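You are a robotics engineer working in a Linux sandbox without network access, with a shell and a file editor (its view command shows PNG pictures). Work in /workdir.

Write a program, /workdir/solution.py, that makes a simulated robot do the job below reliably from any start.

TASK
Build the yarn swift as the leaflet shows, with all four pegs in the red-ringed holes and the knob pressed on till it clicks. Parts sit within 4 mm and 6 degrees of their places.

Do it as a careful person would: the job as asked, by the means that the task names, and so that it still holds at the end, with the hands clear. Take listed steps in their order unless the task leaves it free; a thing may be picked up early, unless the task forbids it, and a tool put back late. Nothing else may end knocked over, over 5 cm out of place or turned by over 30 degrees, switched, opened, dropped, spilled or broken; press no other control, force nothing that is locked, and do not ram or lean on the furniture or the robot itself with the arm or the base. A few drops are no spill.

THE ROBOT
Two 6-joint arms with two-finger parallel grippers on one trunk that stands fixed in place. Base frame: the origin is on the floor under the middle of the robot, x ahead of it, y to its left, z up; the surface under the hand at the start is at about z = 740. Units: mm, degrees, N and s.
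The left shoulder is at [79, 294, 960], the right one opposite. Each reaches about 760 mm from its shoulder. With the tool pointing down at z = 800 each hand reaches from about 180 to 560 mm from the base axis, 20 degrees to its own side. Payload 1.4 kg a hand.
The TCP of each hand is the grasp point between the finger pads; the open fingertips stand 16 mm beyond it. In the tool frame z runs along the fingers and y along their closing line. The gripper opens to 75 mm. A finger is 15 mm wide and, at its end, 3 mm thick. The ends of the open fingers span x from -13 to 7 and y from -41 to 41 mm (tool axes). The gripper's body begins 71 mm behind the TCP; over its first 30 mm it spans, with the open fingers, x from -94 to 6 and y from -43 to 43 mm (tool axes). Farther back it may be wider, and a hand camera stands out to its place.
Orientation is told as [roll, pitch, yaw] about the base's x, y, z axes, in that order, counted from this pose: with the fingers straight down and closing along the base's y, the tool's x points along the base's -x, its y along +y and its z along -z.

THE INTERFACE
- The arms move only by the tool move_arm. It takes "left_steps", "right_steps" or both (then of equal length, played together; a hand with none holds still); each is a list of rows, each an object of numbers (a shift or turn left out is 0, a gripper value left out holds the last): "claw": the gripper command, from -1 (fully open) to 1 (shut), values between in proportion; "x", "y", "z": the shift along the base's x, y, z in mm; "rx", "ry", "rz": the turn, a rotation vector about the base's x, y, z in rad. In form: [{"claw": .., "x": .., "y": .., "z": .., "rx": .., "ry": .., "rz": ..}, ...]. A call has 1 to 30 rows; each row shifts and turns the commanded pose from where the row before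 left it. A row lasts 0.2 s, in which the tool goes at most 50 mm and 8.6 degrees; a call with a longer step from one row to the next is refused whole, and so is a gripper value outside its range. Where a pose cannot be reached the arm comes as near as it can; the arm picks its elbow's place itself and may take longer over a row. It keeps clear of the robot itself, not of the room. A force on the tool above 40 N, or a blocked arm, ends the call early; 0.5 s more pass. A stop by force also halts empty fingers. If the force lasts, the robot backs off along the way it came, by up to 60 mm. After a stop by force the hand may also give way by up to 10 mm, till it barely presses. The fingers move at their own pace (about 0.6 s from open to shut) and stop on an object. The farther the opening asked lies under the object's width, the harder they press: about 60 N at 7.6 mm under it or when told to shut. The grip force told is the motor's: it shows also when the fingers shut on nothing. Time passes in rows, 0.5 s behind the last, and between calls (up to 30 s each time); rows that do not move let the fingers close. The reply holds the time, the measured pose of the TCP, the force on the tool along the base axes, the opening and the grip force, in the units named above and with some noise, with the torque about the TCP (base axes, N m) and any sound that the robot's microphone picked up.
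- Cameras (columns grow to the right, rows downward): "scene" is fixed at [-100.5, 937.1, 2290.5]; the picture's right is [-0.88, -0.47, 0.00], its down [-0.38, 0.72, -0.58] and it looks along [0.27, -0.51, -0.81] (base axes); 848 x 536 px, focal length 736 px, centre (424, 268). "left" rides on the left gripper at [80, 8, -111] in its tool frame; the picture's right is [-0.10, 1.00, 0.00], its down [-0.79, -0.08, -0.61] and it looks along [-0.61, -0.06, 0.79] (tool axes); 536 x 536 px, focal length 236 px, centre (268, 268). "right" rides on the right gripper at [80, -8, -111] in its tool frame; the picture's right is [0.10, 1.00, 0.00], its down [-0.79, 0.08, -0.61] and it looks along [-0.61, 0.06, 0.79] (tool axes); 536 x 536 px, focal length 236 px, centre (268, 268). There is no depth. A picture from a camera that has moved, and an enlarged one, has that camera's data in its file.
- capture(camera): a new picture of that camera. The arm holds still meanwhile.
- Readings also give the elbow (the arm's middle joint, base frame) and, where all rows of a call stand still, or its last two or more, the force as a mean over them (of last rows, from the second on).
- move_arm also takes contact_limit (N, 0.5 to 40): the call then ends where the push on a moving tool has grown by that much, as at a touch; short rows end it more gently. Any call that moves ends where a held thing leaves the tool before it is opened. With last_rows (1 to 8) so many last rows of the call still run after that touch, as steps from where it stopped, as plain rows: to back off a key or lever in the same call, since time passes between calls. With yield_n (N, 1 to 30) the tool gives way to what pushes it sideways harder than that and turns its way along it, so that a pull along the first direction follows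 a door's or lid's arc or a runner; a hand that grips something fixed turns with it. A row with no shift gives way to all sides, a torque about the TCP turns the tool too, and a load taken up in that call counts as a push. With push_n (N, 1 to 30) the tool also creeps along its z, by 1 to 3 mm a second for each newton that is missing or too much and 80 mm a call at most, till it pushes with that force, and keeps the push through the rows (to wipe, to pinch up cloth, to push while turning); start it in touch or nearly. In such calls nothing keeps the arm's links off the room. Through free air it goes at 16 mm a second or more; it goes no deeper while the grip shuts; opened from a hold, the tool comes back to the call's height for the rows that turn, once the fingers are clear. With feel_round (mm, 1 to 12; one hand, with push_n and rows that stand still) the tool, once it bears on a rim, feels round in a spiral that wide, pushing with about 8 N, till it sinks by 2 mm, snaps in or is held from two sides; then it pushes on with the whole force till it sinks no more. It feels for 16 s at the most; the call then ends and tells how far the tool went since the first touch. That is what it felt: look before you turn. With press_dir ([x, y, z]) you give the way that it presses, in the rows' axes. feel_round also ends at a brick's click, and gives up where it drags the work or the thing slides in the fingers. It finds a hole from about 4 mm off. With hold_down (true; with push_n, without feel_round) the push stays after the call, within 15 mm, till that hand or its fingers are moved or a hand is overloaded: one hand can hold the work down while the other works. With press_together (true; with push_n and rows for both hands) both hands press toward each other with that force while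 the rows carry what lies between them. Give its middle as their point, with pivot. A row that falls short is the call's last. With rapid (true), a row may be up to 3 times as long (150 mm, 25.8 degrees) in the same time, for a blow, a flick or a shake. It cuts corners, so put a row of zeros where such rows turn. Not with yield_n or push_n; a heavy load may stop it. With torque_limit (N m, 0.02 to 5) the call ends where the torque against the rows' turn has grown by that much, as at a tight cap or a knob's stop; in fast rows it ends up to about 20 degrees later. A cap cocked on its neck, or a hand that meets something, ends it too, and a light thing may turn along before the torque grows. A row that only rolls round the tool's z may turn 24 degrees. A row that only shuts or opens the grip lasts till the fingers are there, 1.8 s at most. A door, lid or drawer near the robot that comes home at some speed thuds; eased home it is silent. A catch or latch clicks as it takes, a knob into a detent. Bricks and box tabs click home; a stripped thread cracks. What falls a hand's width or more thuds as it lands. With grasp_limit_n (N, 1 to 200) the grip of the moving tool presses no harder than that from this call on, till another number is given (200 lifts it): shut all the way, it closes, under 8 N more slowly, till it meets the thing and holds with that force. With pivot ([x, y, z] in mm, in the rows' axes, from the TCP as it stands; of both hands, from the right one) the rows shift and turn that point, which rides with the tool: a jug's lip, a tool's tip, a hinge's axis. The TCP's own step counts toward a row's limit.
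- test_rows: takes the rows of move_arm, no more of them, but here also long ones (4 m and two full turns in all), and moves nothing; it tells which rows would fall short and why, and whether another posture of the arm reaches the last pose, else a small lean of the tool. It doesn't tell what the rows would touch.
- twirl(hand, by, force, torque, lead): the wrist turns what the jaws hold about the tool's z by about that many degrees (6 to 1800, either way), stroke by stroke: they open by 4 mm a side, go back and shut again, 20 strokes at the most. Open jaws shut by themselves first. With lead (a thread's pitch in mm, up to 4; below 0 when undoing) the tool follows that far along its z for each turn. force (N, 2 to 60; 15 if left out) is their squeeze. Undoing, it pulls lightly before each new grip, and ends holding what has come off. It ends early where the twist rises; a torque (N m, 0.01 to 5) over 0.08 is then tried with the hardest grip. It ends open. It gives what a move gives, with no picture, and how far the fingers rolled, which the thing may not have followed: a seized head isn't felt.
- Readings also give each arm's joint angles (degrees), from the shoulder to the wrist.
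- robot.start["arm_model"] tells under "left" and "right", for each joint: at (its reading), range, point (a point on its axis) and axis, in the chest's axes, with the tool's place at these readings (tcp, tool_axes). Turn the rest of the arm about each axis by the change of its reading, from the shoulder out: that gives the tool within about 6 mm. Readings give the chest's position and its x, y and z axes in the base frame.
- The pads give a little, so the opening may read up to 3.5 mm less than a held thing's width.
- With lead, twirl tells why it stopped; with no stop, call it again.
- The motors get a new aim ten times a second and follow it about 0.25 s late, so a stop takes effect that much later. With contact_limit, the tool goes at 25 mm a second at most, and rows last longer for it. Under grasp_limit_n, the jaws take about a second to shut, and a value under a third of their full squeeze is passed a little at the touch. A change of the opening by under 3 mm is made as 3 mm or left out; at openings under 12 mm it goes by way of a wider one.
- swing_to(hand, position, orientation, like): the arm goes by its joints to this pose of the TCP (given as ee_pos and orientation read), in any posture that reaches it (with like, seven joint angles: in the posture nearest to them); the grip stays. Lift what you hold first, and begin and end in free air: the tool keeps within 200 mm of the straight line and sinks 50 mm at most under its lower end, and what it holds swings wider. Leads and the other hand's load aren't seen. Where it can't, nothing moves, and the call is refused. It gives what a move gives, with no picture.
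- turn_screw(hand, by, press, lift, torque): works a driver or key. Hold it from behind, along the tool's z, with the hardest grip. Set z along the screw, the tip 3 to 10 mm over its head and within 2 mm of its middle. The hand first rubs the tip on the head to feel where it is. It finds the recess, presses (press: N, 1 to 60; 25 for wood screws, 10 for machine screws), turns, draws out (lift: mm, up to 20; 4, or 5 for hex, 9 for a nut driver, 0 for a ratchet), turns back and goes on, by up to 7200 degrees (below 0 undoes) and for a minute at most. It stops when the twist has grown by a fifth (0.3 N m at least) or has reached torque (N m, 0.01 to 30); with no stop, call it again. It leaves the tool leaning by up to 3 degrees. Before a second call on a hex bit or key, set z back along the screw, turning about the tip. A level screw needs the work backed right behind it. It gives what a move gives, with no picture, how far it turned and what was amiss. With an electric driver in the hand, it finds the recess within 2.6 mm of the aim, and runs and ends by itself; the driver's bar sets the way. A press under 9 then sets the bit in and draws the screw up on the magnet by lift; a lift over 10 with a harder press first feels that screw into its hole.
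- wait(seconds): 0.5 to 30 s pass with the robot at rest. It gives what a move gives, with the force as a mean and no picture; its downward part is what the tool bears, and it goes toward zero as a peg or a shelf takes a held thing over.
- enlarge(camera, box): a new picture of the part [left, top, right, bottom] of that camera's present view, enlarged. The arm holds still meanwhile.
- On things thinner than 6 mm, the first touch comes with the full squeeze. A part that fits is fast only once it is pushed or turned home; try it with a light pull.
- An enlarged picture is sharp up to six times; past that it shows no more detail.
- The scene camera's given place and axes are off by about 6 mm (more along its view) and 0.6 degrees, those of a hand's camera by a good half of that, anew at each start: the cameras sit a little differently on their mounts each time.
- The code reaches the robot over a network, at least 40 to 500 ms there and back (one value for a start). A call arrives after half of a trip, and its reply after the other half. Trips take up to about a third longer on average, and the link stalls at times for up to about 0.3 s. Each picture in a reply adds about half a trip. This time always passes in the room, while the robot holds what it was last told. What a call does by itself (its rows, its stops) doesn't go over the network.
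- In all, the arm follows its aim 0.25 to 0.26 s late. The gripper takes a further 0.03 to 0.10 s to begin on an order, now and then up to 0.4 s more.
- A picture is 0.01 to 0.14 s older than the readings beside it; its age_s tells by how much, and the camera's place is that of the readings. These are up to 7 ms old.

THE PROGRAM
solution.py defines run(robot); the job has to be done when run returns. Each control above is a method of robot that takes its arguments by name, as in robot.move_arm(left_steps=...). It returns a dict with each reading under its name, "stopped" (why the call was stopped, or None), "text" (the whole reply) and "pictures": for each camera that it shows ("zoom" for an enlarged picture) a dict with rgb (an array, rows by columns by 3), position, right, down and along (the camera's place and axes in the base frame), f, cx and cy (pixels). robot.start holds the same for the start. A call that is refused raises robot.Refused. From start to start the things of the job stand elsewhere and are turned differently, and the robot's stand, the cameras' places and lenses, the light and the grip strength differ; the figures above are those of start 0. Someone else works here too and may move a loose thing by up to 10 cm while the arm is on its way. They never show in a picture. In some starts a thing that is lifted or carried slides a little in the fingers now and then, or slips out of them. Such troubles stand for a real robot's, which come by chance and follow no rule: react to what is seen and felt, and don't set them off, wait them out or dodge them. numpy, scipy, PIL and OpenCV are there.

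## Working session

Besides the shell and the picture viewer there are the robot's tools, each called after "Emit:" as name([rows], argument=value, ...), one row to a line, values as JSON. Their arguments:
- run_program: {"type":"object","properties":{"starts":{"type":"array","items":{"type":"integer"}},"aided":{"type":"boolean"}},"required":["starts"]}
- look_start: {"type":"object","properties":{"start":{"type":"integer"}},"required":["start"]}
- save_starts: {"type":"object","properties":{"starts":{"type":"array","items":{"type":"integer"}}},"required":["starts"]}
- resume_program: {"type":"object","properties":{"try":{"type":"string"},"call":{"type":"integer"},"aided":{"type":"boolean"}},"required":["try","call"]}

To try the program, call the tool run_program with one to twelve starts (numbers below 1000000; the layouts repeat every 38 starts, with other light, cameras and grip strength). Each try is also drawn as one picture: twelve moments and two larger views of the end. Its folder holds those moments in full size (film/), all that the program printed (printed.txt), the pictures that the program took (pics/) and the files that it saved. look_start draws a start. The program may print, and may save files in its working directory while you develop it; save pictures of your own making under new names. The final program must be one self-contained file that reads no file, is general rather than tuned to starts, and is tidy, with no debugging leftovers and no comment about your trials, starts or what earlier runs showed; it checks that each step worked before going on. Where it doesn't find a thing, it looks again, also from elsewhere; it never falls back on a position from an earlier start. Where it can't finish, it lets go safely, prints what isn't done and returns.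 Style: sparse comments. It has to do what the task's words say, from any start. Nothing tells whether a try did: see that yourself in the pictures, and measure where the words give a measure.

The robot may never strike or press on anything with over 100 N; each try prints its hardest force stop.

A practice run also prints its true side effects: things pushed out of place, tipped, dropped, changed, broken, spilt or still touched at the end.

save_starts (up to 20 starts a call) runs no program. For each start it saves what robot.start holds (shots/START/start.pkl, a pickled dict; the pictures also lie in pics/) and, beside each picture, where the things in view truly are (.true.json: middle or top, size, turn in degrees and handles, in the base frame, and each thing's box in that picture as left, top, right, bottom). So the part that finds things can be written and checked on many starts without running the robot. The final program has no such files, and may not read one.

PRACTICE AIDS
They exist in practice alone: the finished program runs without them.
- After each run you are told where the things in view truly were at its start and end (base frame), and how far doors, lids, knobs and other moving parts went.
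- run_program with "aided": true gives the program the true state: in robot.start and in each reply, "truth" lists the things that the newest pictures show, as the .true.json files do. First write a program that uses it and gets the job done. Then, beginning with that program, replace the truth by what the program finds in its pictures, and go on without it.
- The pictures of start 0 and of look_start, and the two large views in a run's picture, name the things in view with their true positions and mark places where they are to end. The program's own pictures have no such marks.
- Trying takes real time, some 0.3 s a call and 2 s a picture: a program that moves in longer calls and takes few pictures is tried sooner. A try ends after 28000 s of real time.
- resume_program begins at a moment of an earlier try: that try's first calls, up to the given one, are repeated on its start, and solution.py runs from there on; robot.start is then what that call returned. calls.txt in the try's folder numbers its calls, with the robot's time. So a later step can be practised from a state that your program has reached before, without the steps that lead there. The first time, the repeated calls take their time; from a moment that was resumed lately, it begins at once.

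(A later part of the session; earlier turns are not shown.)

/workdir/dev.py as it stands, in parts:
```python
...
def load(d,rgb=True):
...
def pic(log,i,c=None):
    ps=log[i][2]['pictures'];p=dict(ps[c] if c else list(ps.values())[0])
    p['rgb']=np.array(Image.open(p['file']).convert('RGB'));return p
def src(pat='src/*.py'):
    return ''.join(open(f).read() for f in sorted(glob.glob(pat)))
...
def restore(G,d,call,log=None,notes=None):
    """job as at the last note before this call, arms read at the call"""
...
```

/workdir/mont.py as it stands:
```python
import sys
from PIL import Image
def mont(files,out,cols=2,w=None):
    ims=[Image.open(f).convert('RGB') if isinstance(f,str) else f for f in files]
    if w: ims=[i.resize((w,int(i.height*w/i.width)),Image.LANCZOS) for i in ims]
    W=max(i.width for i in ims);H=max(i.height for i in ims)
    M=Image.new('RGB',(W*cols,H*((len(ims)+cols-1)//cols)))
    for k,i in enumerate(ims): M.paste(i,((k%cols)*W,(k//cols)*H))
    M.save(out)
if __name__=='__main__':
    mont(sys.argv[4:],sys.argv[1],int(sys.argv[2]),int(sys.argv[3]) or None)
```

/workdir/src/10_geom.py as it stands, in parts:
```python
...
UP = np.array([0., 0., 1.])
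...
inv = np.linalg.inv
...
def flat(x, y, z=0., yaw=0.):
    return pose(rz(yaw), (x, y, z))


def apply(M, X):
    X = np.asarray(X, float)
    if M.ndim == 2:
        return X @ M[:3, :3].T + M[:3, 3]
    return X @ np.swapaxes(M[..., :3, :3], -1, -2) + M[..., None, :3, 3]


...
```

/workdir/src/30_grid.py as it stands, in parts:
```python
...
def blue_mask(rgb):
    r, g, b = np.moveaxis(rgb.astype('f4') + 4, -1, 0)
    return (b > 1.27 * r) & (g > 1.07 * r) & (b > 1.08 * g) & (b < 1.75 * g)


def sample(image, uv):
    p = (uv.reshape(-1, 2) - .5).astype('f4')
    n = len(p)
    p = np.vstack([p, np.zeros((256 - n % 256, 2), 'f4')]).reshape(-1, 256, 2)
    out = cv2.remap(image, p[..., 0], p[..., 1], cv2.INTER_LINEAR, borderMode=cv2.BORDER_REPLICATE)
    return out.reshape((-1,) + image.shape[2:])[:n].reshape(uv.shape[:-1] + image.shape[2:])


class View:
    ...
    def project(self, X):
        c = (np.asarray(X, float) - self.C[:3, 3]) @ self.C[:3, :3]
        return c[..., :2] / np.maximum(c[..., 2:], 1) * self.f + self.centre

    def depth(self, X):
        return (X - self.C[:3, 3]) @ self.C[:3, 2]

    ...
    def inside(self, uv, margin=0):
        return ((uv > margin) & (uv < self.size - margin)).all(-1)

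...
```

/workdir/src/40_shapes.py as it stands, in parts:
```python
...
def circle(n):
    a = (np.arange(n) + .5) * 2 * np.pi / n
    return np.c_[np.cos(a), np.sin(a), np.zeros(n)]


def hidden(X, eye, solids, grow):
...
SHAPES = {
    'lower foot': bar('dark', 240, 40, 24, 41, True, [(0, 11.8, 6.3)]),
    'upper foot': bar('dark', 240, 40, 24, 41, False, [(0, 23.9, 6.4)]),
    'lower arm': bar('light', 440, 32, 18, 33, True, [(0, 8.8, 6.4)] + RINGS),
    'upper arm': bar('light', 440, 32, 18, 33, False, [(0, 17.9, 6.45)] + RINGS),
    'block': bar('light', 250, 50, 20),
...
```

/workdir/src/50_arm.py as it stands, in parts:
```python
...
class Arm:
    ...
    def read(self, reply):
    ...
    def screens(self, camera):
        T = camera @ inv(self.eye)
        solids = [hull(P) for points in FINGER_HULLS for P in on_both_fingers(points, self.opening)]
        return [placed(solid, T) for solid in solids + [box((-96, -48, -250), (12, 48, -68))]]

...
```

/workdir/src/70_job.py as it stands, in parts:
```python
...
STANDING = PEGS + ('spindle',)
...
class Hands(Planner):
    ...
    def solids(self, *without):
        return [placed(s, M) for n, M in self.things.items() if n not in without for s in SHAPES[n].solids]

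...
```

```bash
cd /workdir && cat dev_rec.py ex5.py ex6.py dev.py sh.py lg.sh tr.py; ls runs
```

```text
import pickle, copy, traceback, time
REC=None
class Recorder:
    def __init__(s, robot):
        global REC; REC=s
        s.robot=robot; s.start=robot.start; s.Refused=robot.Refused; s.log=[]; s.notes=[]; s.job=None; s.lines=[]
        s.log.append(('start',{},s.strip(robot.start)))
    def strip(s,r):
        r=dict(r)
        if len(s.log)>1 and not r.get('pictures'): r.pop('truth',None)
        r['pictures']={c:{k:v for k,v in p.items() if k!='rgb'} for c,p in r.get('pictures',{}).items()}
        return r
    def __getattr__(s,name):
        def f(**k):
            t=time.time();r=getattr(s.robot,name)(**k); s.log.append((name,k,dict(s.strip(r),wall=(t,time.time(),time.process_time()))))
            for p in r.get('pictures',{}).values(): p['call']=len(s.log)-1
            if r['stopped'] or 'click' in r['text'] or 'thud' in r['text'] or 'ound' in r['text']: dbg('!!',None,text=r['text'][:200].replace('\n',' | '))
            return r
        return f
    def save(s):
        pickle.dump((s.log,s.notes),open('rec.pkl','wb'));open('dbg.txt','w').write('\n'.join(s.lines)+'\n')
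def dbg(tag,view=None,found=None,**k):
    if REC is None: return
    def f(v):
        if isinstance(v,(np.ndarray,list)): return '['+' '.join('%.2f'%x for x in np.ravel(v))+']'
        return '%.2f'%v if isinstance(v,(float,np.floating)) else str(v)
    n=dict(tag=tag,call=len(REC.log)-1,k=k)
    s='%d %s'%(n['call'],tag)
    if view is not None: n['view']=(view.picture.get('call'),view.C.copy(),view.info,view.screens);s+=' v%s%s'%(view.picture.get('call'),'' if view.info is not None else '(noloc)')
    if found is not None:
        n['M']=found.M;s+=' sup %.2f/%d'%(found.support,found.count)
        if found.marks: m=found.marks[-1];n['marks']=(m['view'].picture.get('call'),m['view'].project(apply(found.M,m['X'])).astype('f4'),m['weight'].astype('f2'))
    if REC.job is not None:
        j=REC.job;n['things']=dict(j.things);n['state']=(list(j.done),j.rig.cal.guess.copy(),j.rig.cal.x.copy(),{h:(a.q.copy(),a.aim.copy(),a.edges.copy(),a.eye,a.holds,a.grip) for h,a in j.rig.arms.items()})
    REC.notes.append(n);REC.lines.append(s+' '+' '.join(a+'='+f(v) for a,v in k.items()))
NAMES={'lower swift foot':'lower foot','upper swift foot':'upper foot','swift spindle':'spindle','swift riser':'riser','bearing ring':'ring','lower swift arm':'lower arm','upper swift arm':'upper arm','swift knob':'knob','peg block':'block'}
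def from_truth(job,tr):
    b=[t for t in tr if 'board' in t['name']][0];Bt=flat(*b['centre'][:2],746,b['yaw']+90)
    mid=np.round(apply(inv(job.rig.cal.board()),Bt[:3,3])/50)*[50,50,0];things={};pegs=list(PEGS)
    for t in tr:
        n=pegs.pop(0) if t['name']=='swift peg' else NAMES.get(t['name'])
        if n: things[n]=inv(Bt)@flat(*t['centre'][:2],t['centre'][2]-t['size'][2]/2,t['yaw'])
    return mid,things
def run(robot):
    robot=Recorder(robot)
    try:
        job=robot.job=Builder(Rig(robot,flat(430,20,746)))
        views=job.look_around()
        mid,job.things=from_truth(job,robot.start['truth']);job.rig.cal.recentre(mid)
        dbg('truth',None)
        job.build()
    except Exception as e:
        print(traceback.format_exc()[-300:]);dbg('EXC',None,e=repr(e))
    finally:
        print('done',job.done,len(robot.log));robot.save()
class Trial(Builder):
    def resync(self,arm):
        for k in range(3):
            r=self.rig.call('move_arm',**{arm.hand+'_steps':[dict(z=5.)]*8},contact_limit=.5)
            dbg('resync',None,stopped=r['stopped'],f=r[arm.hand+'_contact_force'])
            if r['stopped']: break
        arm.aim=arm.q+arm.edges.mean(0)
    def approach(self,arm,spin,trim,attempt=0):
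        name=arm.holds;goal,rim=self.seat(name)
        if trim:
            self.bring(arm,self.hover_pose(arm,goal@spin,rim),free=False)
            goal,rim=self.align(arm,spin,trim,[],np.zeros(3))
            self.sink(arm,goal,rim,7)
        else:
            top=rim+11*(name in THREADED)
            self.bring(arm,shifted(goal@spin,UP*(top+9)),free=False)
            self.update_support(name,[self.sight(arm)]);goal,rim=self.seat(name)
            arm.settle(shifted(goal@spin,UP*(top+6))@inv(arm.grip),1.3,2)
            dbg('over',None,miss=gap(self.held(arm),goal@spin)*[1,1,1,57,57,57])
            self.bring(arm,shifted(goal@spin,UP*(rim-7)),25,free=False)
        return rim
    def fit_in(self,name):
        arm=self.take(name,self.seat(name)[0])
        goal,rim=self.seat(name);spin=self.facing(arm,goal)
        self.travel(arm,shifted(goal@spin,UP*(rim+(60 if name in THREADED+('knob',) else 25)))@inv(arm.grip))
        self.update_support(name,[self.sight(arm)],True)
        plan={'upper foot':[(.5,2.5),(.5,0),(0,2.5),(.5,'feel'),(0,0),(.5,2.5),(0,2.5)],'spindle':[(0,2.5),(0,2.5)],'riser':[(0,2.5),(0,0)],'ring':[(0,2.5),(0,0),(0,2.5)],
              'lower arm':[(0,2.5),(0,0)],'upper arm':[(0,2.5),(.5,0),(.5,2.5)]}.get(name,[(.7,2.5)])
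        for k in range(len(plan)+3):
            trim,dip=plan[k] if k<len(plan) else (.5,2.5)
            dbg('TRIAL '+name,None,trim=trim,dip=dip)
            rim=self.approach(arm,spin,trim)
            if name=='knob': ok=self.press(arm,spin);break
            if dip=='feel':
                goal,miss=self.offset_from_seat(arm,spin);self.bring(arm,shifted(goal,UP*7),free=False);goal,miss=self.offset_from_seat(arm,spin)
                if miss[2]>10:
                    r=self.rig.call('move_arm',**{arm.hand+'_steps':[{}]*5},push_n=6,feel_round=5,press_dir=[0,0,-1])
                    dbg('feel',None,text=r['text'][-330:].replace('\n','|'),stopped=r['stopped']);goal,miss=self.offset_from_seat(arm,spin);self.resync(arm)
                ok=miss[2]<3
            else:
                self.dip=dip;ok=self.lower(arm,spin,rim)
            dbg('RESULT '+name,None,ok=ok)
            if ok and k>=len(plan)-1: break
            goal,rim=self.seat(name)
            self.bring(arm,shifted(goal@spin,UP*(rim+24)),45,free=False)
            self.update_support(name,[self.sight(arm)],True)
        else: raise Failed(f'the {name} does not go in')
        self.let_go(arm)
        self.things[name]=self.seat(name)[0]@spin
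        view=arm.look(*framing(name,self.things[name]))
        self.update_support(name,[view])
        self.things[name]=self.seat(name)[0]@spin
        self.done.append(name)
        self.update_built(name,[view],[1,1,1.5,1.5,1.5,2])
    def press(self,arm,spin):
        goal,miss=self.offset_from_seat(arm,spin)
        if miss[2]>8: return False
        for force in (10,15,20,25,30):
            M=self.held(arm);q=arm.joints(pose(goal[:3,:3],M[:3,3]-UP*3)@inv(arm.grip))[0];on=np.clip((q-arm.q)/(.25*DEG),-1,1)
            last=q+arm.lead(on)+arm.strain(M[:3,3],-UP*force)
            r=arm.send([arm.aim+(last-arm.aim)*s for s in (.2,.4,.6,.8,1,1,1,1)])
            dbg('press',None,f=force,heard=[l for l in r['text'].split('\n') if 'heard' in l],force=r[arm.hand+'_mean force'],z=self.held(arm)[2,3],lag=norm(gap(arm.chain.fk(arm.aim),arm.chain.fk(arm.q))[:3]))
            if 'snap' in r['text']: break
        arm.send([arm.aim+(arm.q+arm.lead(0)-arm.aim)*s for s in (.25,.5,.75,1)])
        self.offset_from_seat(arm,spin)
        return True
def run(robot):
    robot=Recorder(robot)
    try:
        job=robot.job=Trial(Rig(robot,flat(430,20,746)))
        views=job.look_around()
        mid,job.things=from_truth(job,robot.start['truth']);job.rig.cal.recentre(mid)
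        dbg('truth',None)
        job.build()
    except Exception as e:
        print(traceback.format_exc()[-200:]);dbg('EXC',None,e=repr(e))
    finally:
        print('done',len(job.done),len(robot.log));robot.save()
import glob,pickle,os,re,json,time,sys
import numpy as np, cv2
from PIL import Image
from mont import mont
np.set_printoptions(precision=2,suppress=True,linewidth=170)
def load(d,rgb=True):
    log,notes=pickle.load(open(d+'/rec.pkl','rb'))
    files=sorted(glob.glob(d+'/pics/*.png'),key=lambda f:int(os.path.basename(f).split('_')[0]))
    files=[f for f in files if not os.path.basename(f).startswith('000_')]
    k=0
    for i,(n,a,r) in enumerate(log):
        for c,p in r.get('pictures',{}).items():
            if i==0: p['file']=f'{d}/pics/000_{c}.png'
            else: p['file']=files[k];k+=1
    return log,notes
def pic(log,i,c=None):
    ps=log[i][2]['pictures'];p=dict(ps[c] if c else list(ps.values())[0])
    p['rgb']=np.array(Image.open(p['file']).convert('RGB'));return p
def src(pat='src/*.py'):
    return ''.join(open(f).read() for f in sorted(glob.glob(pat)))
def draw(f,k=0,s=2,pad=30,size=None):
    m=f.marks[k];v=m['view'];uv=v.project(m['X']@f.M[:3,:3].T+f.M[:3,3])
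    lo=np.maximum(uv.min(0)-pad,0).astype(int);hi=np.minimum(uv.max(0)+pad,v.size).astype(int)
    if size: s=size/(hi-lo).max()
    im=cv2.resize(v.rgb[lo[1]:hi[1],lo[0]:hi[0]],None,fx=s,fy=s,interpolation=cv2.INTER_CUBIC)
    for p,w in zip((uv-lo)*s-.5,m['weight']): cv2.circle(im,tuple(int(x) for x in p*16),16,(0,255,0) if w>.5 else (255,0,255),-1,cv2.LINE_AA,4)
    return Image.fromarray(im)
def show(log,notes,calls,out='pics/a.png',cols=3,size=500,tag=None,crop=False):
    ims=[]
    for c in calls:
        im=pic(log,c)['rgb'];s=size/im.shape[1];lo=np.zeros(2)
        ms=[n['marks'] for n in notes if 'marks' in n and n['marks'][0]==c and (tag is None or tag in n['tag'])]
        if crop and ms:
            uv=ms[0][1];mid=(uv.min(0)+uv.max(0))/2;h=np.ptp(uv,axis=0).max()/2+15;lo=np.maximum(mid-h,0).astype(int);im=im[lo[1]:lo[1]+int(2*h),lo[0]:lo[0]+int(2*h)];s=size/max(im.shape[:2])
        im=cv2.resize(im,None,fx=s,fy=s,interpolation=cv2.INTER_CUBIC)
        for _,uv,w in ms:
            for p,k in zip((uv-lo)*s-.5,w): cv2.circle(im,tuple(int(x) for x in p*16),14,(0,255,0) if k>.5 else (255,0,255),-1,cv2.LINE_AA,4)
        cv2.putText(im,str(c),(4,18),0,.6,(255,255,0),2);ims.append(Image.fromarray(im))
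    mont(ims,out,cols)
def restore(G,d,call,log=None,notes=None):
    """job as at the last note before this call, arms read at the call"""
    if log is None: log,notes=load('runs/'+d)
    class R: pass
    r=R();r.start=log[0][2];j=G['Builder'](G['Rig'](r,G['flat'](430,20,746)));n=[n for n in notes if n['call']<call and 'state' in n][-1]
    j.things=dict(n['things']);j.done,j.rig.cal.guess,j.rig.cal.x,arms=n['state']
    for h,a in j.rig.arms.items():
        a.q,a.aim,a.edges,a.eye,a.holds,a.grip=arms[h][:6]
        for i in range(max(n['call']-8,0),call+1):
            if h+'_ee_pos' in log[i][2]: a.read(log[i][2])
    return j
from dev import *
import argparse
p=argparse.ArgumentParser();p.add_argument('d');p.add_argument('calls',nargs='*',type=int);p.add_argument('-t');p.add_argument('-c',action='store_true');p.add_argument('-s',type=int,default=500);p.add_argument('-n',type=int,default=3)
a=p.parse_args();log,notes=load('runs/'+a.d);show(log,notes,a.calls,tag=a.t,crop=a.c,size=a.s,cols=a.n)
#!/usr/bin/env python
import sys,re
a=sys.argv
for l in open(f'/workdir/runs/{a[1]}/dbg.txt'):
    c=l.split()[0] if l.strip() else ''
    if c.isdigit() and int(a[2])<=int(c)<=int(a[3]) and not(len(a)>4 and a[4] and re.search(a[4],l)):
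        l=re.sub(r' slid=.*','',l.rstrip());l=re.sub(r'-?0\.00\b','0',l);l=re.sub(r'(?<![0-9])0\.','.',l);print(l[:int(a[5]) if len(a)>5 else 130])
import sys,re
for d in sys.argv[2:]:
    out=[]
    for l in open(f'runs/{d}/dbg.txt'):
        if 'TRIAL' in l:
            m=re.match(r'(\d+) TRIAL (.*) trim=(\S+) dip=(\S+)',l);on=re.search(sys.argv[1],m[2]);
            if on: out.append(f'\n{m[1]} {m[2][:9]} t{m[3][1:3]} d{m[4][:1]}:')
        elif not out or not on: continue
        elif ' rub ' in l: out.append('r')
        elif ' feel ' in l: out.append('F')
        elif 'RESULT' in l: out.append('OK' if 'True' in l else 'FAIL')
        elif 'DEPTH' in l:
            v=[float(x) for x in re.search(r'miss=\[(.*)\]',l)[1].split()];out.append(('(%.1f,%.1f|%.0f)'%tuple(v[:3])).replace('0.','.'))
    print('==',d,' '.join(out))
002_start0
004_start12
004_start4
005_start0
006_start0
006_start1
006_start10
006_start2
007_start1
008_start1
009_start10
010_start1
010_start2
011_start1
011_start2
011_start3
012_start1
012_start2
012_start3
012_start4
012_start5
012_start6
013_start1
013_start10
013_start11
013_start12
013_start14
013_start2
013_start3
013_start4
013_start5
013_start6
013_start7
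013_start8
```

View /workdir/start0/pics/000_scene.png

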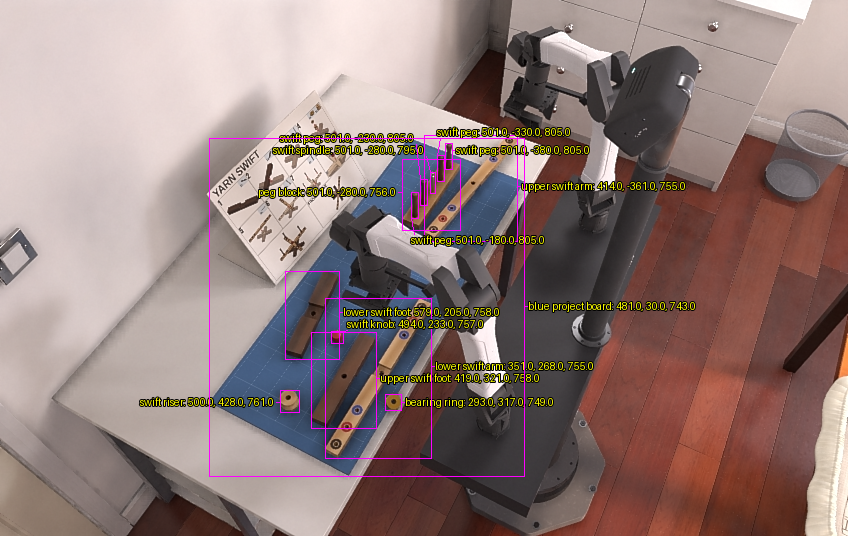

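```bash
cd /workdir && python sh.py 013_start6 4 6 8 10 13 15 17 19 -n 4 -s 370 -t none; ./lg.sh 013_start6 0 30; tail -32 runs/013_start6/dbg.txt | cut -c1-200
```

```text
4 survey v4 located=True
6 survey v6 located=True
8 survey v8 located=True
10 survey v10 located=True
10 fingers support=.86 off=[.31 -1.09 3.21]
13 survey v13 located=True
15 survey v15 located=True
17 survey v17 located=True
19 survey v19 located=True
19 fingers support=.84 off=[.58 .25 -1.41]
20 truth
20 take knob hand=left cost=0
22 loose knob v22 sup .79/144 moved=[-.68 .08 .03 -.01 -.01 0]
22 hover err=[-5.24 2.57 38.45 -.09 1.02 .34]
24 loose knob v24 sup .78/282 moved=[-.02 0 -.02 -.01 .01 0]
24 at grip miss=[1.76 -.25 .26 .28 .09 -.15]
25 shut opening=26.90
26 gripped v26 sup .80/99 moved=[-.23 -.22 .02 0 .12 0] grip=[-2.60 -.10 18.73]
29 held knob v29 sup .79/112 moved=[-.02 .10 -.03 .01 -.16 0] n=1
30 lowered miss=[-2.99 -1.28 -.25 -.17 .53 -.26]
632 loose knob v632 sup 0.78/137 moved=[-0.03 0.14 -0.00 0.00 0.01 -0.00]
632 hover err=[0.84 0.56 35.76 -0.42 1.29 0.16]
634 loose knob v634 sup 0.80/270 moved=[-0.00 -0.01 -0.01 -0.01 -0.00 -0.00]
634 at grip miss=[-1.45 0.62 2.54 -0.00 0.32 0.30]
637 loose knob v637 sup 0.81/266 moved=[-0.01 -0.03 -0.03 -0.00 0.00 -0.00]
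637 at grip miss=[-0.85 0.59 0.80 -0.02 -0.08 0.30]
638 shut opening=26.90
639 gripped v639 sup 0.81/97 moved=[0.13 0.65 0.04 0.21 0.09 0.00] grip=[1.71 -0.01 19.39]
643 held knob v643 sup 0.82/106 moved=[0.03 0.06 -0.05 0.08 -0.01 -0.02] n=1
643 stand v643 sup 0.81/149 moved=[0.12 0.19 0.14 -0.01 0.14 -0.05]
643 built spindle v643 sup 0.63/56 moved=[-0.58 -0.57 -0.01 0.33 -0.34 0.00] z=3.99 tilt=0.47
643 TRIAL knob trim=0.70 dip=2.50
645 held knob v645 sup 0.81/106 moved=[0.04 0.00 -0.05 -0.00 0.05 0.00] n=1
645 stand v645 sup 0.80/162 moved=[-0.05 -0.03 0.13 0.01 0.13 0.02]
645 hover error=[-0.28 -1.83 0.00] height=9.30 tilt=0.73
646 hover error=[1.02 -1.61 0.00] height=5.61 tilt=0.57
646 trim error=[1.02 -1.61 0.00] height=5.61 change=[-0.38 -0.23 0.00] trail=[2.10 0.15 0.79]
647 trim error=[-2.57 1.33 0.00] height=6.20 change=[0.63 -0.10 0.00] trail=[2.49 0.14 0.79]
648 trim error=[0.41 -0.70 0.00] height=6.12 change=[-0.16 -0.11 0.00] trail=[2.35 0.14 0.79]
649 trim error=[0.37 -0.69 0.00] height=6.37 change=[-0.15 -0.11 0.00] trail=[2.29 0.14 0.79]
650 trim error=[0.13 -0.88 0.00] height=6.47 change=[-0.13 -0.20 0.00] trail=[2.25 0.14 0.79]
651 trim error=[-1.31 0.56 0.00] height=6.60 change=[0.30 -0.08 0.00] trail=[2.38 0.16 0.79]
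652 trim error=[-0.53 0.16 0.00] height=6.71 change=[0.11 -0.05 0.00] trail=[2.37 0.16 0.79]
653 held knob v653 sup 0.81/106 moved=[0.01 0.00 -0.06 0.02 -0.01 -0.00] n=1
653 stand v653 sup 0.80/324 moved=[0.00 -0.01 0.12 0.03 0.13 -0.00]
653 hover error=[0.38 0.74 0.00] height=6.69 tilt=1.19
653 aligned error=[0.38 0.74 0.00]
655 held knob v655 sup 0.81/106 moved=[0.08 0.02 -0.05 0.00 0.05 -0.00] n=1
655 stand v655 sup 0.79/163 moved=[0.12 0.01 0.13 0.02 0.13 -0.01]
655 DEPTH knob rim=10.99 miss=[0.47 -0.83 8.90 -1.31 -1.07 -0.58]
659 stand v659 sup 0.80/179 moved=[-0.08 -0.00 0.12 0.01 0.13 -0.00]
659 built knob v659 sup 0.72/136 moved=[0.40 -0.26 2.16 0.44 -1.00 -0.00] z=84.16 tilt=1.10
```

```bash
cd /workdir && ls runs/013_start6 runs/013_start6/film | head -40; tail -12 runs/013_start5/dbg.txt | cut -c1-250; grep -l snap runs/*/dbg.txt; grep -h -A3 -B6 snap runs/*/dbg.txt | cut -c1-260 | head -50
```

```text
runs/013_start6:
calls.txt
dbg.txt
film
film.png
pics
printed.txt
rec.pkl
solution.py

runs/013_start6/film:
00_0s.png
01_46s.png
02_83s.png
03_128s.png
04_184s.png
05_272s.png
06_341s.png
07_480s.png
08_663s.png
09_817s.png
10_957s.png
11_1104s.png
594 hover error=[2.83 2.40 0.00] height=6.64 tilt=0.75
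594 trim error=[2.83 2.40 0.00] height=6.64 change=[0.00 1.13 0.00] trail=[1.32 1.29 0.71]
595 trim error=[0.50 0.32 0.00] height=6.85 change=[-0.02 0.18 0.00] trail=[1.32 1.38 0.71]
596 held knob v596 sup 0.82/103 moved=[0.02 0.01 -0.03 0.01 0.01 -0.00] n=1
596 stand v596 sup 0.79/263 moved=[0.01 -0.02 -0.21 -0.05 0.17 0.00]
596 hover error=[0.42 0.55 0.00] height=7.03 tilt=1.08
596 aligned error=[0.42 0.55 0.00]
598 held knob v598 sup 0.82/103 moved=[0.08 0.01 -0.04 -0.02 0.11 0.01] n=1
598 stand v598 sup 0.81/118 moved=[-0.09 -0.80 -0.20 -0.06 0.17 0.01]
598 DEPTH knob rim=11.00 miss=[-0.26 0.56 3.18 0.02 -1.01 0.24]
599 press f=10 heard=[] force=[-3.97 4.47 9.91] z=81.03 lag=47.44
600 EXC e=TypeError('must be real number, not numpy.str_')
runs/012_start3/dbg.txt
runs/012_start5/dbg.txt
421 press text=r_force: 0.0
right_joint angles: [-47.1, 9.0, 0.0, 96.1, 76.4, 90.6, -8.4]
right_elbow: [101.9, -345.0, 1220.9]
left joints allow a turn about the tool's z of: [120.0, -110.0]
chest position: [-0.4, 0.1, 959.9]
chest axes: [[1.0, 0.0, 0.0004], [0.0, 1.0, -0.0002], [-0.0004, 0.0002, 1.0]]
heard: snap force=[-3.80 3.50 17.90] z=80.14
422 held knob v422 sup 0.46/94 moved=[-0.36 -0.04 -0.08 -0.06 0.16 0.03] slid=[2.08 0.05 -2.05 0.15 10.31 -0.08] s2=0.73
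422 stand v422 sup 0.61/62 moved=[0.16 0.04 0.22 -0.24 0.06 -0.22]
422 DEPTH knob rim=10.98 miss=[8.27 -6.40 0.85 4.16 3.49 0.59]
--
495 press text=_force: 0.0
right_joint angles: [-43.9, 10.4, 0.0, 95.6, 72.1, 90.2, -11.2]
right_elbow: [108.8, -347.1, 1220.1]
left joints allow a turn about the tool's z of: [90.0, -150.0]
chest position: [-0.2, 0.2, 960.1]
chest axes: [[1.0, 0.0, 0.0003], [0.0, 1.0, -0.0002], [-0.0003, 0.0002, 1.0]]
heard: snap force=[-2.30 4.30 19.30] z=80.77
496 held knob v496 sup 0.38/87 moved=[-0.22 -0.10 0.00 -0.12 0.03 0.06] slid=[1.97 -0.08 -1.82 0.30 10.15 -0.11] s2=0.74
496 stand v496 sup 0.76/81 moved=[0.17 -0.01 0.02 -0.01 -0.12 -0.26]
496 DEPTH knob rim=10.99 miss=[7.62 -7.84 0.58 6.14 0.20 1.33]
```

View /workdir/pics/a.png

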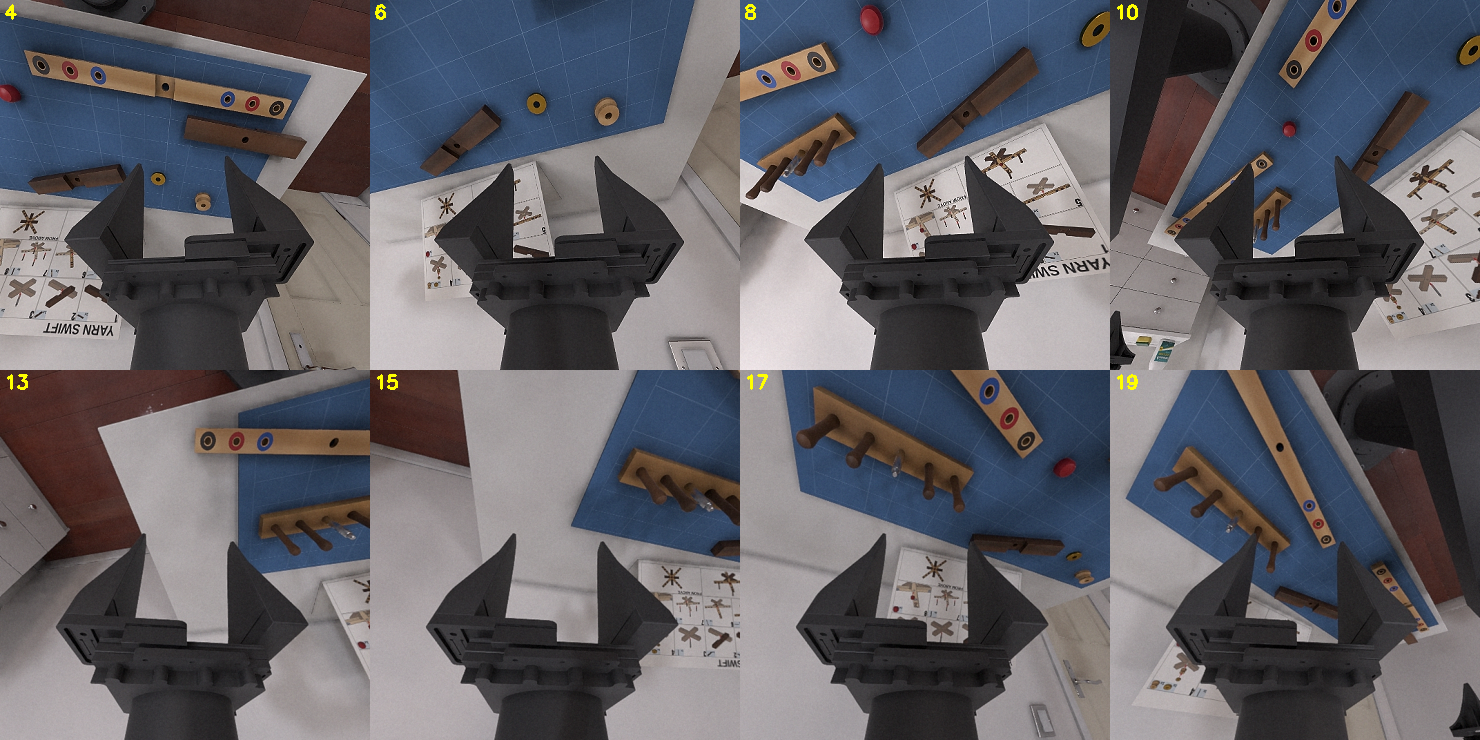

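```bash
cd /workdir && cat > t40.py <<'E'
from dev import *
log,notes=load('runs/013_start5')
for i in (599,600):
    r=log[i][2];print(i,[l for l in r['text'].split('\n') if 'heard' in l],r['left_mean force'],r['left_ee_pos'],r['left_wrist_torque'],r['stopped'])
print(log[600][2]['text'])
for d in sorted(glob.glob('runs/01[123]*')):
    log,notes=load(d)
    out=[]
    for n in notes:
        if n['tag'].startswith('held'):
            m=n['k']['moved']
            if np.abs(m[:3]).max()>2 or np.abs(m[3:]).max()>3: out.append('%d %s %s'%(n['call'],n['tag'][5:],np.round(m).astype(int)))
        if n['tag']=='!!': out.append('%d !! %s'%(n['call'],log[n['call']][2]['stopped'] or [l for l in log[n['call']][2]['text'].split('\n') if 'heard' in l]))
    print(d[5:],len(log),'; '.join(out)[:420])
E
python t40.py
```

```text
599 [] [-3.97, 4.47, 9.91] [381.2, -82.9, 848.7] [-0.04, -0.09, 0.07] None
600 ['heard: snap'] [2.32, -2.26, 14.91] [380.2, -82.3, 847.3] [0.01, -0.01, -0.02] None
time: 937.8
left_ee_pos: [380.2, -82.3, 847.3]
left_orientation: [0.4, -23.2, -36.7]
left_contact_force: [1.0, -2.8, 15.2]
left_mean force: [2.32, -2.26, 14.91]
left_wrist_torque: [0.01, -0.01, -0.02]
left_opening: 26.5
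left_gripper_force: 57.8
left_joint angles: [50.9, 43.7, 0.0, 75.0, 38.8, 95.9, 13.1]
left_elbow: [188.1, 142.9, 1151.0]
right_ee_pos: [260.1, -504.0, 966.7]
right_orientation: [-0.7, -2.3, -32.5]
right_contact_force: [-1.4, 2.1, -2.6]
right_mean force: [-1.22, 2.0, -1.05]
right_wrist_torque: [-0.04, 0.02, -0.04]
right_opening: 28.6
right_gripper_force: 0.0
right_joint angles: [-43.7, 10.2, 0.0, 96.1, 71.3, 90.3, -11.1]
right_elbow: [108.0, -346.0, 1219.9]
left joints allow a turn about the tool's z of: [130.0, -100.0]
chest position: [-0.1, -0.0, 960.1]
chest axes: [[1.0, 0.0, 0.0002], [0.0, 1.0, 0.0], [-0.0002, 0.0, 1.0]]
heard: snap
011_start1 328 
011_start2 235 
011_start3 136 
012_start1 200 
012_start2 430 226 ring [0 0 0 0 6 0]; 324 lower arm [-2  0  0  0  3  0]; 335 lower arm [-2  0  0  0  4  0]; 345 lower arm [-2  0  0  1  4  0]; 357 lower arm [1 0 0 0 4 0]; 429 !! stopped in row 20 (left hand): the arm was blocked; the commanded pose is now the measured one
012_start3 427 426 !! stopped in row 1 (left hand): the arm was blocked (hand on something outside); the commanded pose is now the measured one
012_start4 201 
012_start5 501 456 !! ['heard: thud']; 457 !! ['heard: thud, thud']; 500 !! stopped in row 1 (left hand): the arm was blocked (hand on something outside); the commanded pose is now the measured one
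012_start6 275 
013_start1 699 146 upper foot [ 0  0 -3  0  3  0]; 147 !! stopped in row 3 (left hand): the force on the tool changed by as much as was asked; the commanded pose now lies on the row's line, as far along as the tool got
013_start10 404 46 upper foot [ 0  0  4  0 -4  0]; 231 !! stopped in row 5 (left hand): it sank and bears again, or is held from two sides; the commanded pose is now the measured one; 232 upper foot [ 0  0 -5  0  5  0]; 233 !! stopped in row 2 (left hand): the force on the tool changed by as much as was asked; the commanded pose now lies on the row's line, as far along as the tool got; 253 upper foot [ 0  0 -2  0  2  0]
013_start11 366 137 upper foot [ 1  0 -2  0  1  0]
013_start12 397 211 !! stopped in row 5 (left hand): it sank and bears again, or is held from two sides; the commanded pose is now the measured one; 212 upper foot [ 1  0 -6  0  6  0]; 213 !! stopped in row 4 (left hand): the force on the tool changed by as much as was asked; the commanded pose now lies on the row's line, as far along as the tool got; 291 upper foot [ 0  0 -7  0  6  0]; 329 upper foot [ 0  0 -3  0  2  0]; 376 upper 
013_start14 364 65 upper foot [ 0  0  3  0 -3  0]; 163 !! stopped in row 2 (left hand): the force on the tool changed by as much as was asked; the commanded pose now lies on the row's line, as far along as the tool got
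013_start2 264 75 upper foot [ 1  0  4  0 -4  0]; 149 upper foot [-1  0 -4  0  5  0]; 150 !! stopped in row 3 (left hand): the force on the tool changed by as much as was asked; the commanded pose now lies on the row's line, as far along as the tool got; 200 upper foot [ 0  0 -3  0  3  0]; 234 spindle [-3  0 -1  0 -2  0]; 236 spindle [-18   0   6  -1 -11   0]; 238 spindle [35  0 -6  1 26  0]
013_start3 459 122 upper foot [ 0  0 -3  0 -3  0]; 146 !! stopped in row 4 (left hand): the force on the tool changed by as much as was asked; the commanded pose now lies on the row's line, as far along as the tool got; 156 upper foot [ 0  0 -3  0 -3  0]; 164 upper foot [ 0  0 -6  0 -5  0]; 184 upper foot [ 0  0 -2  0 -2  0]; 400 spindle [-6  0 -1  0 -4  0]; 402 spindle [4 0 0 0 2 0]; 404 spindle [2 0 0 0 2 0]; 428 spindle [-5  0  
013_start4 23 
013_start5 601 146 !! stopped in row 5 (left hand): it sank and bears again, or is held from two sides; the commanded pose is now the measured one; 148 !! stopped in row 3 (left hand): the force on the tool changed by as much as was asked; the commanded pose now lies on the row's line, as far along as the tool got; 312 ring [ 2  0 -3  0  1  0]; 314 ring [-2  0  3  0 -1  0]; 322 ring [ 2  0 -3  0  1  0]; 326 ring [-2  0  3  0 -1  0]
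013_start6 661 147 !! stopped in row 4 (left hand): the force on the tool changed by as much as was asked; the commanded pose now lies on the row's line, as far along as the tool got; 286 riser [ 2  2 -4  1  5  0]; 288 riser [-4  2  4  0 -5  0]
013_start7 473 165 !! stopped in row 2 (left hand): the force on the tool changed by as much as was asked; the commanded pose now lies on the row's line, as far along as the tool got
013_start8 61 
```

```bash
cd /workdir && python mont.py pics/b.png 4 370 shots/{1,3,7,9,12,14,16,18,20,22,23,25}/pics/000_scene.png; ls shots/1 shots/1/pics
```

```text
shots/1:
pics
start.pkl

shots/1/pics:
000_left.json
000_left.png
000_left.true.json
000_right.json
000_right.png
000_right.true.json
000_scene.json
000_scene.png
000_scene.true.json
```

View /workdir/pics/b.png

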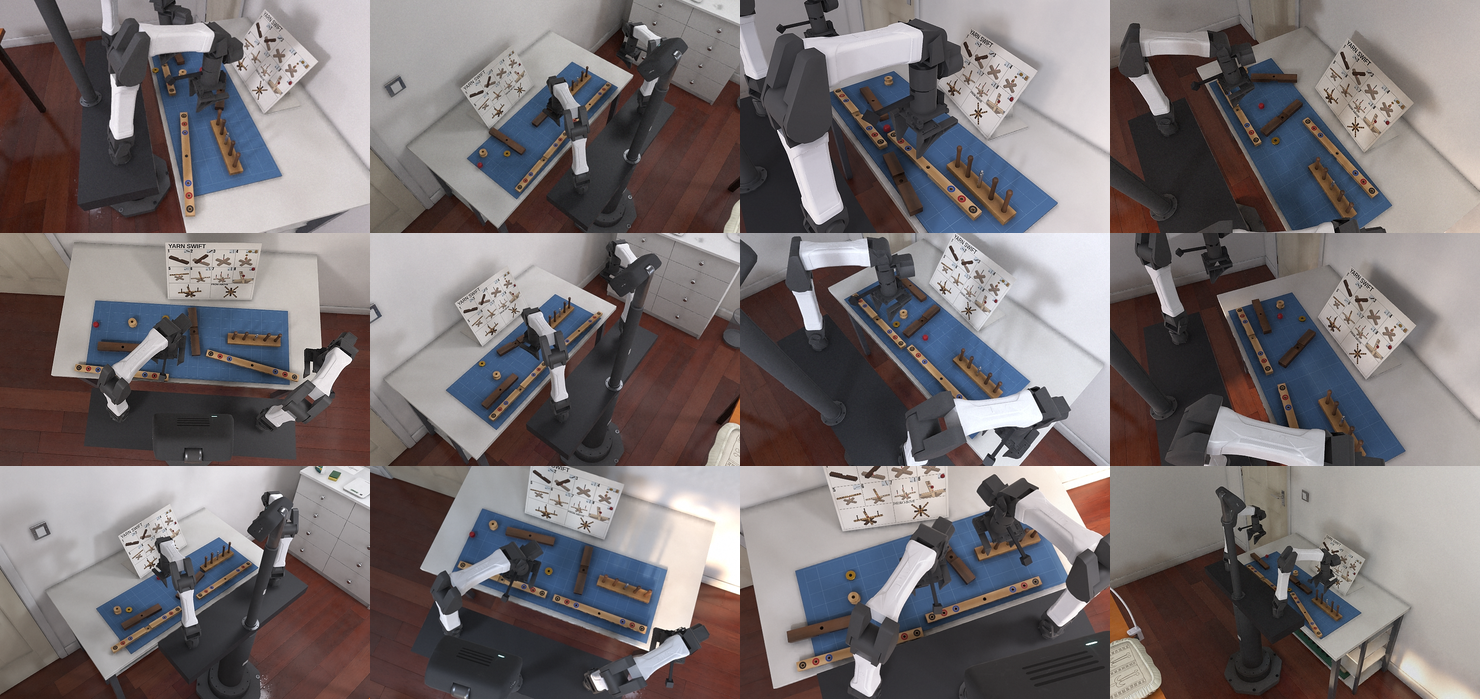

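```bash
cd /workdir && cat >> dev.py <<'E'
def survey(G,d):
    """survey views (recentred by truth), true things, and the shift used"""
    log,notes=load('runs/'+d);views=[]
    k=[i for i,n in enumerate(notes) if n['tag']=='truth'][0]
    a,b=notes[k-1]['state'],notes[k]['state']
    B0=a[1]@G['pose'](G['rot'](a[2][3:6]*np.pi/180),a[2][:3]);mid=(np.linalg.inv(B0)@b[1])[:3,3]
    fin=[n for n in notes if n['tag']=='fingers']
    j=restore(G,d,notes[k]['call']+1,log,notes)
    for n in notes[:k]:
        if n['tag']=='survey' and n['view'][2] is not None:
            c,C,info,_=n['view'];p=pic(log,c);h=list(log[c][2]['pictures'])[0]
            v=G['View'](p,G['shifted'](C,-mid),h);v.info=info;arm=j.rig.arms[h];arm.opening=75;v.screens=arm.screens(v.C);views.append(v)
    j.things=dict(notes[k]['things'])
    return j,views,mid
E
cat > t41.py <<'E'
from dev import *
G={};exec(src()+open('dev_rec.py').read(),G);globals().update({k:v for k,v in G.items() if k not in('load','pic','src')})
S={}
for d in sorted(glob.glob('runs/013*')):
    j,views,mid=survey(G,d[5:])
    for v in views:
        im=np.log(cv2.GaussianBlur(v.rgb.astype('f4'),(0,0),1)+6);ref=np.median(im[blue_mask(v.rgb)],0)
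        S.setdefault('ref',[]).append(np.exp(ref))
        for n,M in list(j.things.items())+[('table',flat(300,-380,-6))]:
            if n in STANDING: continue
            h=SHAPES[n].size[2] if n!='table' else 0
            X=np.array([(x,y,h) for x in(-80,-50,50,80) for y in (-8,8)]) if n=='table' or not SHAPES[n].round else circle(8)*(8 if n=='knob' else 12)+UP*h
            if n=='block': X[:,1]*=2
            P=apply(M,X);uv=v.project(P);ok=v.inside(uv,3)&(v.depth(P)>50)&~hidden(P,v.C[:3,3],v.screens+j.solids(n),1)
            if ok.sum()>3:
                c=np.median(sample(im,uv[ok]),0)-ref;S.setdefault(n,[]).append([c[0]-c[1],c[2]-c[1],c[1]])
for n,v in S.items(): print('%-11s'%n,len(v),*[np.percentile(v,p,0) for p in (2,20,50,80,98)])
E
python t41.py
```

```text
ref         96 [51.17 69.6  95.47] [ 58.65  81.04 108.46] [ 64.92  87.99 121.08] [ 74.74  99.81 133.09] [ 84.14 111.64 149.89]
lower foot  72 [ 0.45 -0.53 -0.59] [ 0.51 -0.49 -0.45] [ 0.53 -0.45 -0.34] [ 0.57 -0.44 -0.25] [ 0.59 -0.36  0.03]
upper foot  47 [ 0.57 -0.56 -0.46] [ 0.59 -0.53 -0.32] [ 0.61 -0.52 -0.24] [ 0.63 -0.49 -0.17] [ 0.65 -0.44 -0.07]
riser       48 [ 0.51 -0.67  0.12] [ 0.53 -0.66  0.27] [ 0.55 -0.64  0.35] [ 0.57 -0.6   0.4 ] [ 0.58 -0.56  0.46]
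ring        57 [ 0.52 -1.41 -0.27] [ 0.56 -1.34 -0.02] [ 0.58 -1.25  0.14] [ 0.6  -1.13  0.35] [ 0.62 -0.89  0.61]
lower arm   29 [ 0.49 -0.65  0.06] [ 0.51 -0.63  0.3 ] [ 0.53 -0.61  0.38] [ 0.54 -0.59  0.44] [ 0.58 -0.56  0.51]
knob        48 [ 0.64 -0.29 -0.81] [ 1.02 -0.19 -0.67] [ 1.21 -0.17 -0.55] [ 1.35 -0.15 -0.27] [ 1.45 -0.09  0.05]
table       42 [ 0.32 -0.35  0.66] [ 0.33 -0.32  0.73] [ 0.33 -0.32  0.78] [ 0.34 -0.31  0.83] [ 0.36 -0.3   0.99]
block       51 [ 0.56 -0.71 -0.11] [ 0.58 -0.69  0.01] [ 0.59 -0.67  0.1 ] [ 0.6  -0.66  0.14] [ 0.6  -0.63  0.23]
upper arm   37 [ 0.51 -0.66  0.21] [ 0.53 -0.64  0.35] [ 0.54 -0.62  0.39] [ 0.56 -0.61  0.46] [ 0.58 -0.59  0.51]
```

```bash
cd /workdir && python tr.py 'upper foot' 013_start{1,2,3,5,6,7,10,11,12,14} | grep -E '==|t\.5' | sed -E 's/^([^(]*\([^)]*\)[^(]*\([^)]*\))?.* (OK|FAIL).*/\1 \2/' | cut -c1-70 | paste - - - ; ./lg.sh 013_start6 86 128 'held|stand' 120
```

```text
== 013_start1 	50 upper foo t.5 d2: (-.7,.5|23) r (-.6,.3|23) OK	82 upper foo t.5 d0: (-.8,2.5|12) (-.7,2.3|12) OK
124 upper foo t.5 df: (-.5,3.2|15) (-.5,3.4|12) FAIL	171 upper foo t.5 d2: (-1.9,.3|12) (-1.6,-.1|12) OK	214 upper foo t.5 d2: (.1,.3|24) r (-.1,-.1|24) FAIL
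232 upper foo t.5 d2: (-1.3,-.2|14) (-1.1,-.4|12) OK	== 013_start2 	75 upper foo t.5 d2: (-1.6,.7|13) (-.3,-1.1|12) OK
102 upper foo t.5 d0: (-2.3,.6|15) (-.1,-1.1|12) FAIL	138 upper foo t.5 df: (-.6,-.0|16) (-.1,-.9|12) FAIL	170 upper foo t.5 d2: (-3.6,1.4|15) (-3.2,1.0|12) OK
== 013_start3 	65 upper foo t.5 d2: (-1.1,.3|16) (-.9,.2|12) OK	84 upper foo t.5 d0: (-1.9,.1|12) (-1.4,-.1|12) OK
130 upper foo t.5 df: (.8,-.6|24) (.8,-.6|24) FAIL	170 upper foo t.5 d2: (.1,5.8|14) (-9.8,17.1|4) FAIL	271 upper foo t.5 d2: (2.6,.5|15) (2.4,.3|13) OK
== 013_start5 	68 upper foo t.5 d2: (-1.0,.4|13) (-.8,.5|12) OK	89 upper foo t.5 d0: (.8,-.3|24) r (.7,-.2|24) FAIL
131 upper foo t.5 df: (-1.4,2.5|13) (.3,1.1|12) OK	172 upper foo t.5 d2: (-.3,.8|24) r (2.3,-1.2|14) OK	== 013_start6 
62 upper foo t.5 d2: (2.0,.2|18) (2.0,.1|12) OK	80 upper foo t.5 d0: (-1.1,-.1|14) (-.8,-.4|12) FAIL	131 upper foo t.5 df: (.1,.7|22) (.1,.8|12) FAIL
171 upper foo t.5 d2: (.2,.7|17) (-.1,.8|12) OK	213 upper foo t.5 d2: (-.1,1.1|14) (-.7,1.6|12) OK	== 013_start7 
62 upper foo t.5 d2: (.6,.3|24) r (-5.4,-.2|20) OK	93 upper foo t.5 d0: (.1,-.3|14) (.6,.6|12) FAIL	150 upper foo t.5 df: (1.3,-.6|19) (1.7,-.4|12) FAIL
185 upper foo t.5 d2: (1.1,-1.6|24) r (1.9,-1.6|24) FAIL	== 013_start10 	46 upper foo t.5 d2: (-2.4,2.1|12) (-1.2,1.1|12) OK
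119 upper foo t.5 d0: (-2.0,2.8|12) (-2.1,2.7|11) FAIL	206 upper foo t.5 df: (-.4,.1|23) (-.5,.2|23) FAIL	255 upper foo t.5 d2: (-.5,-.2|23) r (-.5,-.4|25) FAIL
304 upper foo t.5 d2: (-.0,-.1|23) r (.1,-.1|23) FAIL	328 upper foo t.5 d2: (-.0,-.1|23) r (2.0,-1.7|23) FAIL	355 upper foo t.5 d2: (.0,-1.1|24) r (5.5,-.6|23) FAIL
== 013_start11 	61 upper foo t.5 d2: (-.6,1.3|12) (-.5,1.2|12) OK	73 upper foo t.5 d0: (-2.9,.4|13) (-2.8,.1|13) FAIL
143 upper foo t.5 df: (.1,-.7|21) (-.6,.2|7) FAIL	171 upper foo t.5 d2: (-.4,.5|24) r (-.5,-1.1|25) FAIL	214 upper foo t.5 d2: (.5,.2|24) r (3.9,-4.6|25) FAIL
240 upper foo t.5 d2: (-.2,.5|24) r (3.3,-6.2|24) FAIL	260 upper foo t.5 d2: (-.5,.6|17) (-.2,-.3|0) OK	== 013_start12 
46 upper foo t.5 d2: (-8.6,4.1|12) (4.5,-5.6|23) FAIL	112 upper foo t.5 d0: (-1.5,-1.5|24) r (.8,-2.3|24) FAIL	191 upper foo t.5 df: (-1.9,.5|24) (1.9,-2.2|23) FAIL
233 upper foo t.5 d2: (.4,.3|24) r (-2.9,-5.2|23) FAIL	293 upper foo t.5 d2: (1.5,-.9|23) r (1.4,-1.4|24) FAIL	335 upper foo t.5 d2: (-.4,-.1|24) r (.1,-.4|25) FAIL
378 upper foo t.5 d2: (.2,-.4|24) r (7.8,-7.0|24) FAIL	== 013_start14 	65 upper foo t.5 d2: (1.7,-1.0|23) r (-.9,1.7|22) FAIL
108 upper foo t.5 d0: (.2,-.1|24) r (-4.3,.5|23) FAIL	148 upper foo t.5 df: (.6,.1|24) (.6,.0|24) FAIL	183 upper foo t.5 d2: (.7,.1|24) r (1.0,-1.3|25) FAIL
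229 upper foo t.5 d2: (-.2,-.2|24) r (2.0,.3|23) FAIL	285 upper foo t.5 d2: (-1.3,.5|24) r (1.7,.2|23) FAIL	316 upper foo t.5 d2: (-2.4,.4|24) r (.8,-.6|23) FAIL
86 trim error=[-2.49 .66 .05] height=10.93 change=[.49 -.09 .05] trail=[1.18 .21 .74]
87 trim error=[-.89 -.07 .06] height=11.56 change=[.16 -.10 .06] trail=[1.21 .21 .74]
88 trim error=[-.61 -.25 .04] height=12.79 change=[.09 -.13 .04] trail=[1.16 .18 .74]
90 hover error=[-1.63 1.59 0] height=12.90 tilt=.81
91 hover error=[-1.40 1.53 -.02] height=4.50 tilt=.57
91 trim error=[-1.40 1.53 -.02] height=4.50 change=[.38 .26 -.02] trail=[1.24 .21 .74]
92 trim error=[-2.09 1.15 -.01] height=3.83 change=[.46 .07 -.01] trail=[1.39 .16 .74]
93 trim error=[-.30 .11 -.01] height=4.33 change=[.06 -.01 -.01] trail=[1.38 .16 .74]
94 hover error=[-.40 -.98 .03] height=3.78 tilt=.37
94 trim error=[-.40 -.98 .03] height=3.78 change=[-.03 -.31 .03] trail=[1.38 .16 .74]
95 trim error=[-.20 -.75 .02] height=3.87 change=[-.04 -.23 .02] trail=[1.38 .16 .74]
96 trim error=[-.01 -.22 -.01] height=4.21 change=[-.02 -.07 -.01] trail=[1.38 .14 .74]
97 hover error=[.13 .51 0] height=4.33 tilt=.11
97 aligned error=[.13 .51 0]
99 DEPTH upper foot rim=24.00 miss=[-1.06 -.15 13.84 .26 .62 -.23]
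101 DEPTH upper foot rim=24.00 miss=[-.78 -.40 12.24 -.28 .62 .04]
101 rub way=[.97 .26] count=0 dip=0
103 DEPTH upper foot rim=24.00 miss=[-.54 -.60 12.13 -.20 .28 .52]
103 rub way=[.97 .26] count=1 dip=0
105 DEPTH upper foot rim=24.00 miss=[-.54 -.54 12.09 -.18 .24 .33]
105 rub way=[.97 .26] count=2 dip=0
107 DEPTH upper foot rim=24.00 miss=[-.49 -.50 12.05 -.15 .19 .17]
107 rub way=[-.26 .97] count=3 dip=0
109 DEPTH upper foot rim=24.00 miss=[-.77 .02 12.06 -.07 .26 .09]
109 rub way=[.97 .26] count=4 dip=0
111 DEPTH upper foot rim=24.00 miss=[-.66 .06 12.04 -.07 .21 .07]
111 RESULT upper foot ok=False
113 TRIAL upper foot trim=0 dip=2.50
117 over miss=[-4.71 4.66 27.93 .86 .76 -.28]
119 DEPTH upper foot rim=24.00 miss=[-.20 2.35 23.90 .35 -.03 -.32]
119 rub way=[.09 -1.00] count=0 dip=2.50
121 DEPTH upper foot rim=24.00 miss=[-.85 .73 23.05 -3.19 .33 -.10]
121 rub way=[.76 -.65] count=1 dip=2.50
123 DEPTH upper foot rim=24.00 miss=[10.44 -2.44 14.67 -2.11 -4.05 1.01]
125 DEPTH upper foot rim=24.00 miss=[7.64 1.23 13.08 -.85 -1.83 -.12]
125 rub way=[-.97 -.26] count=2 dip=2.50
127 DEPTH upper foot rim=24.00 miss=[-6.17 -.55 12.36 -1.28 5.71 -.58]
127 rub way=[.26 -.97] count=3 dip=2.50
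```

```bash
cd /workdir && tail -7 runs/013_start2/dbg.txt | cut -c1-150; tail -7 runs/013_start11/dbg.txt | cut -c1-150
```

```text
255 take riser hand=left cost=3.75
258 loose riser v258 sup 0.78/370 moved=[0.19 0.05 -0.04 -0.09 -0.03 -0.00]
258 hover err=[-4.32 0.54 44.84 0.90 -0.73 0.47]
260 loose riser v260 sup 0.49/710 moved=[0.00 -0.01 -0.02 -0.00 -0.01 -0.00]
260 at grip miss=[2.98 -12.59 1.25 1.15 0.76 0.01]
263 loose riser v263 sup 0.25/792 moved=[-4.13 -1.47 0.07 0.11 0.02 -0.00]
263 EXC e=Lost('riser')
357 hover err=[1.93 3.74 26.08 0.01 0.49 0.17]
359 loose ring v359 sup 0.81/358 moved=[0.00 -0.02 0.01 0.01 -0.00 -0.00]
359 at grip miss=[1.43 1.67 -2.05 -0.15 0.04 -0.38]
362 loose ring v362 sup 0.49/356 moved=[0.03 -0.06 -0.05 -0.00 0.01 -0.00]
362 at grip miss=[-0.31 2.34 -2.63 -0.25 -0.04 -0.20]
365 loose ring v365 sup 0.40/358 moved=[2.37 3.37 -0.03 -0.02 0.02 0.00]
365 EXC e=Lost('ring')
```

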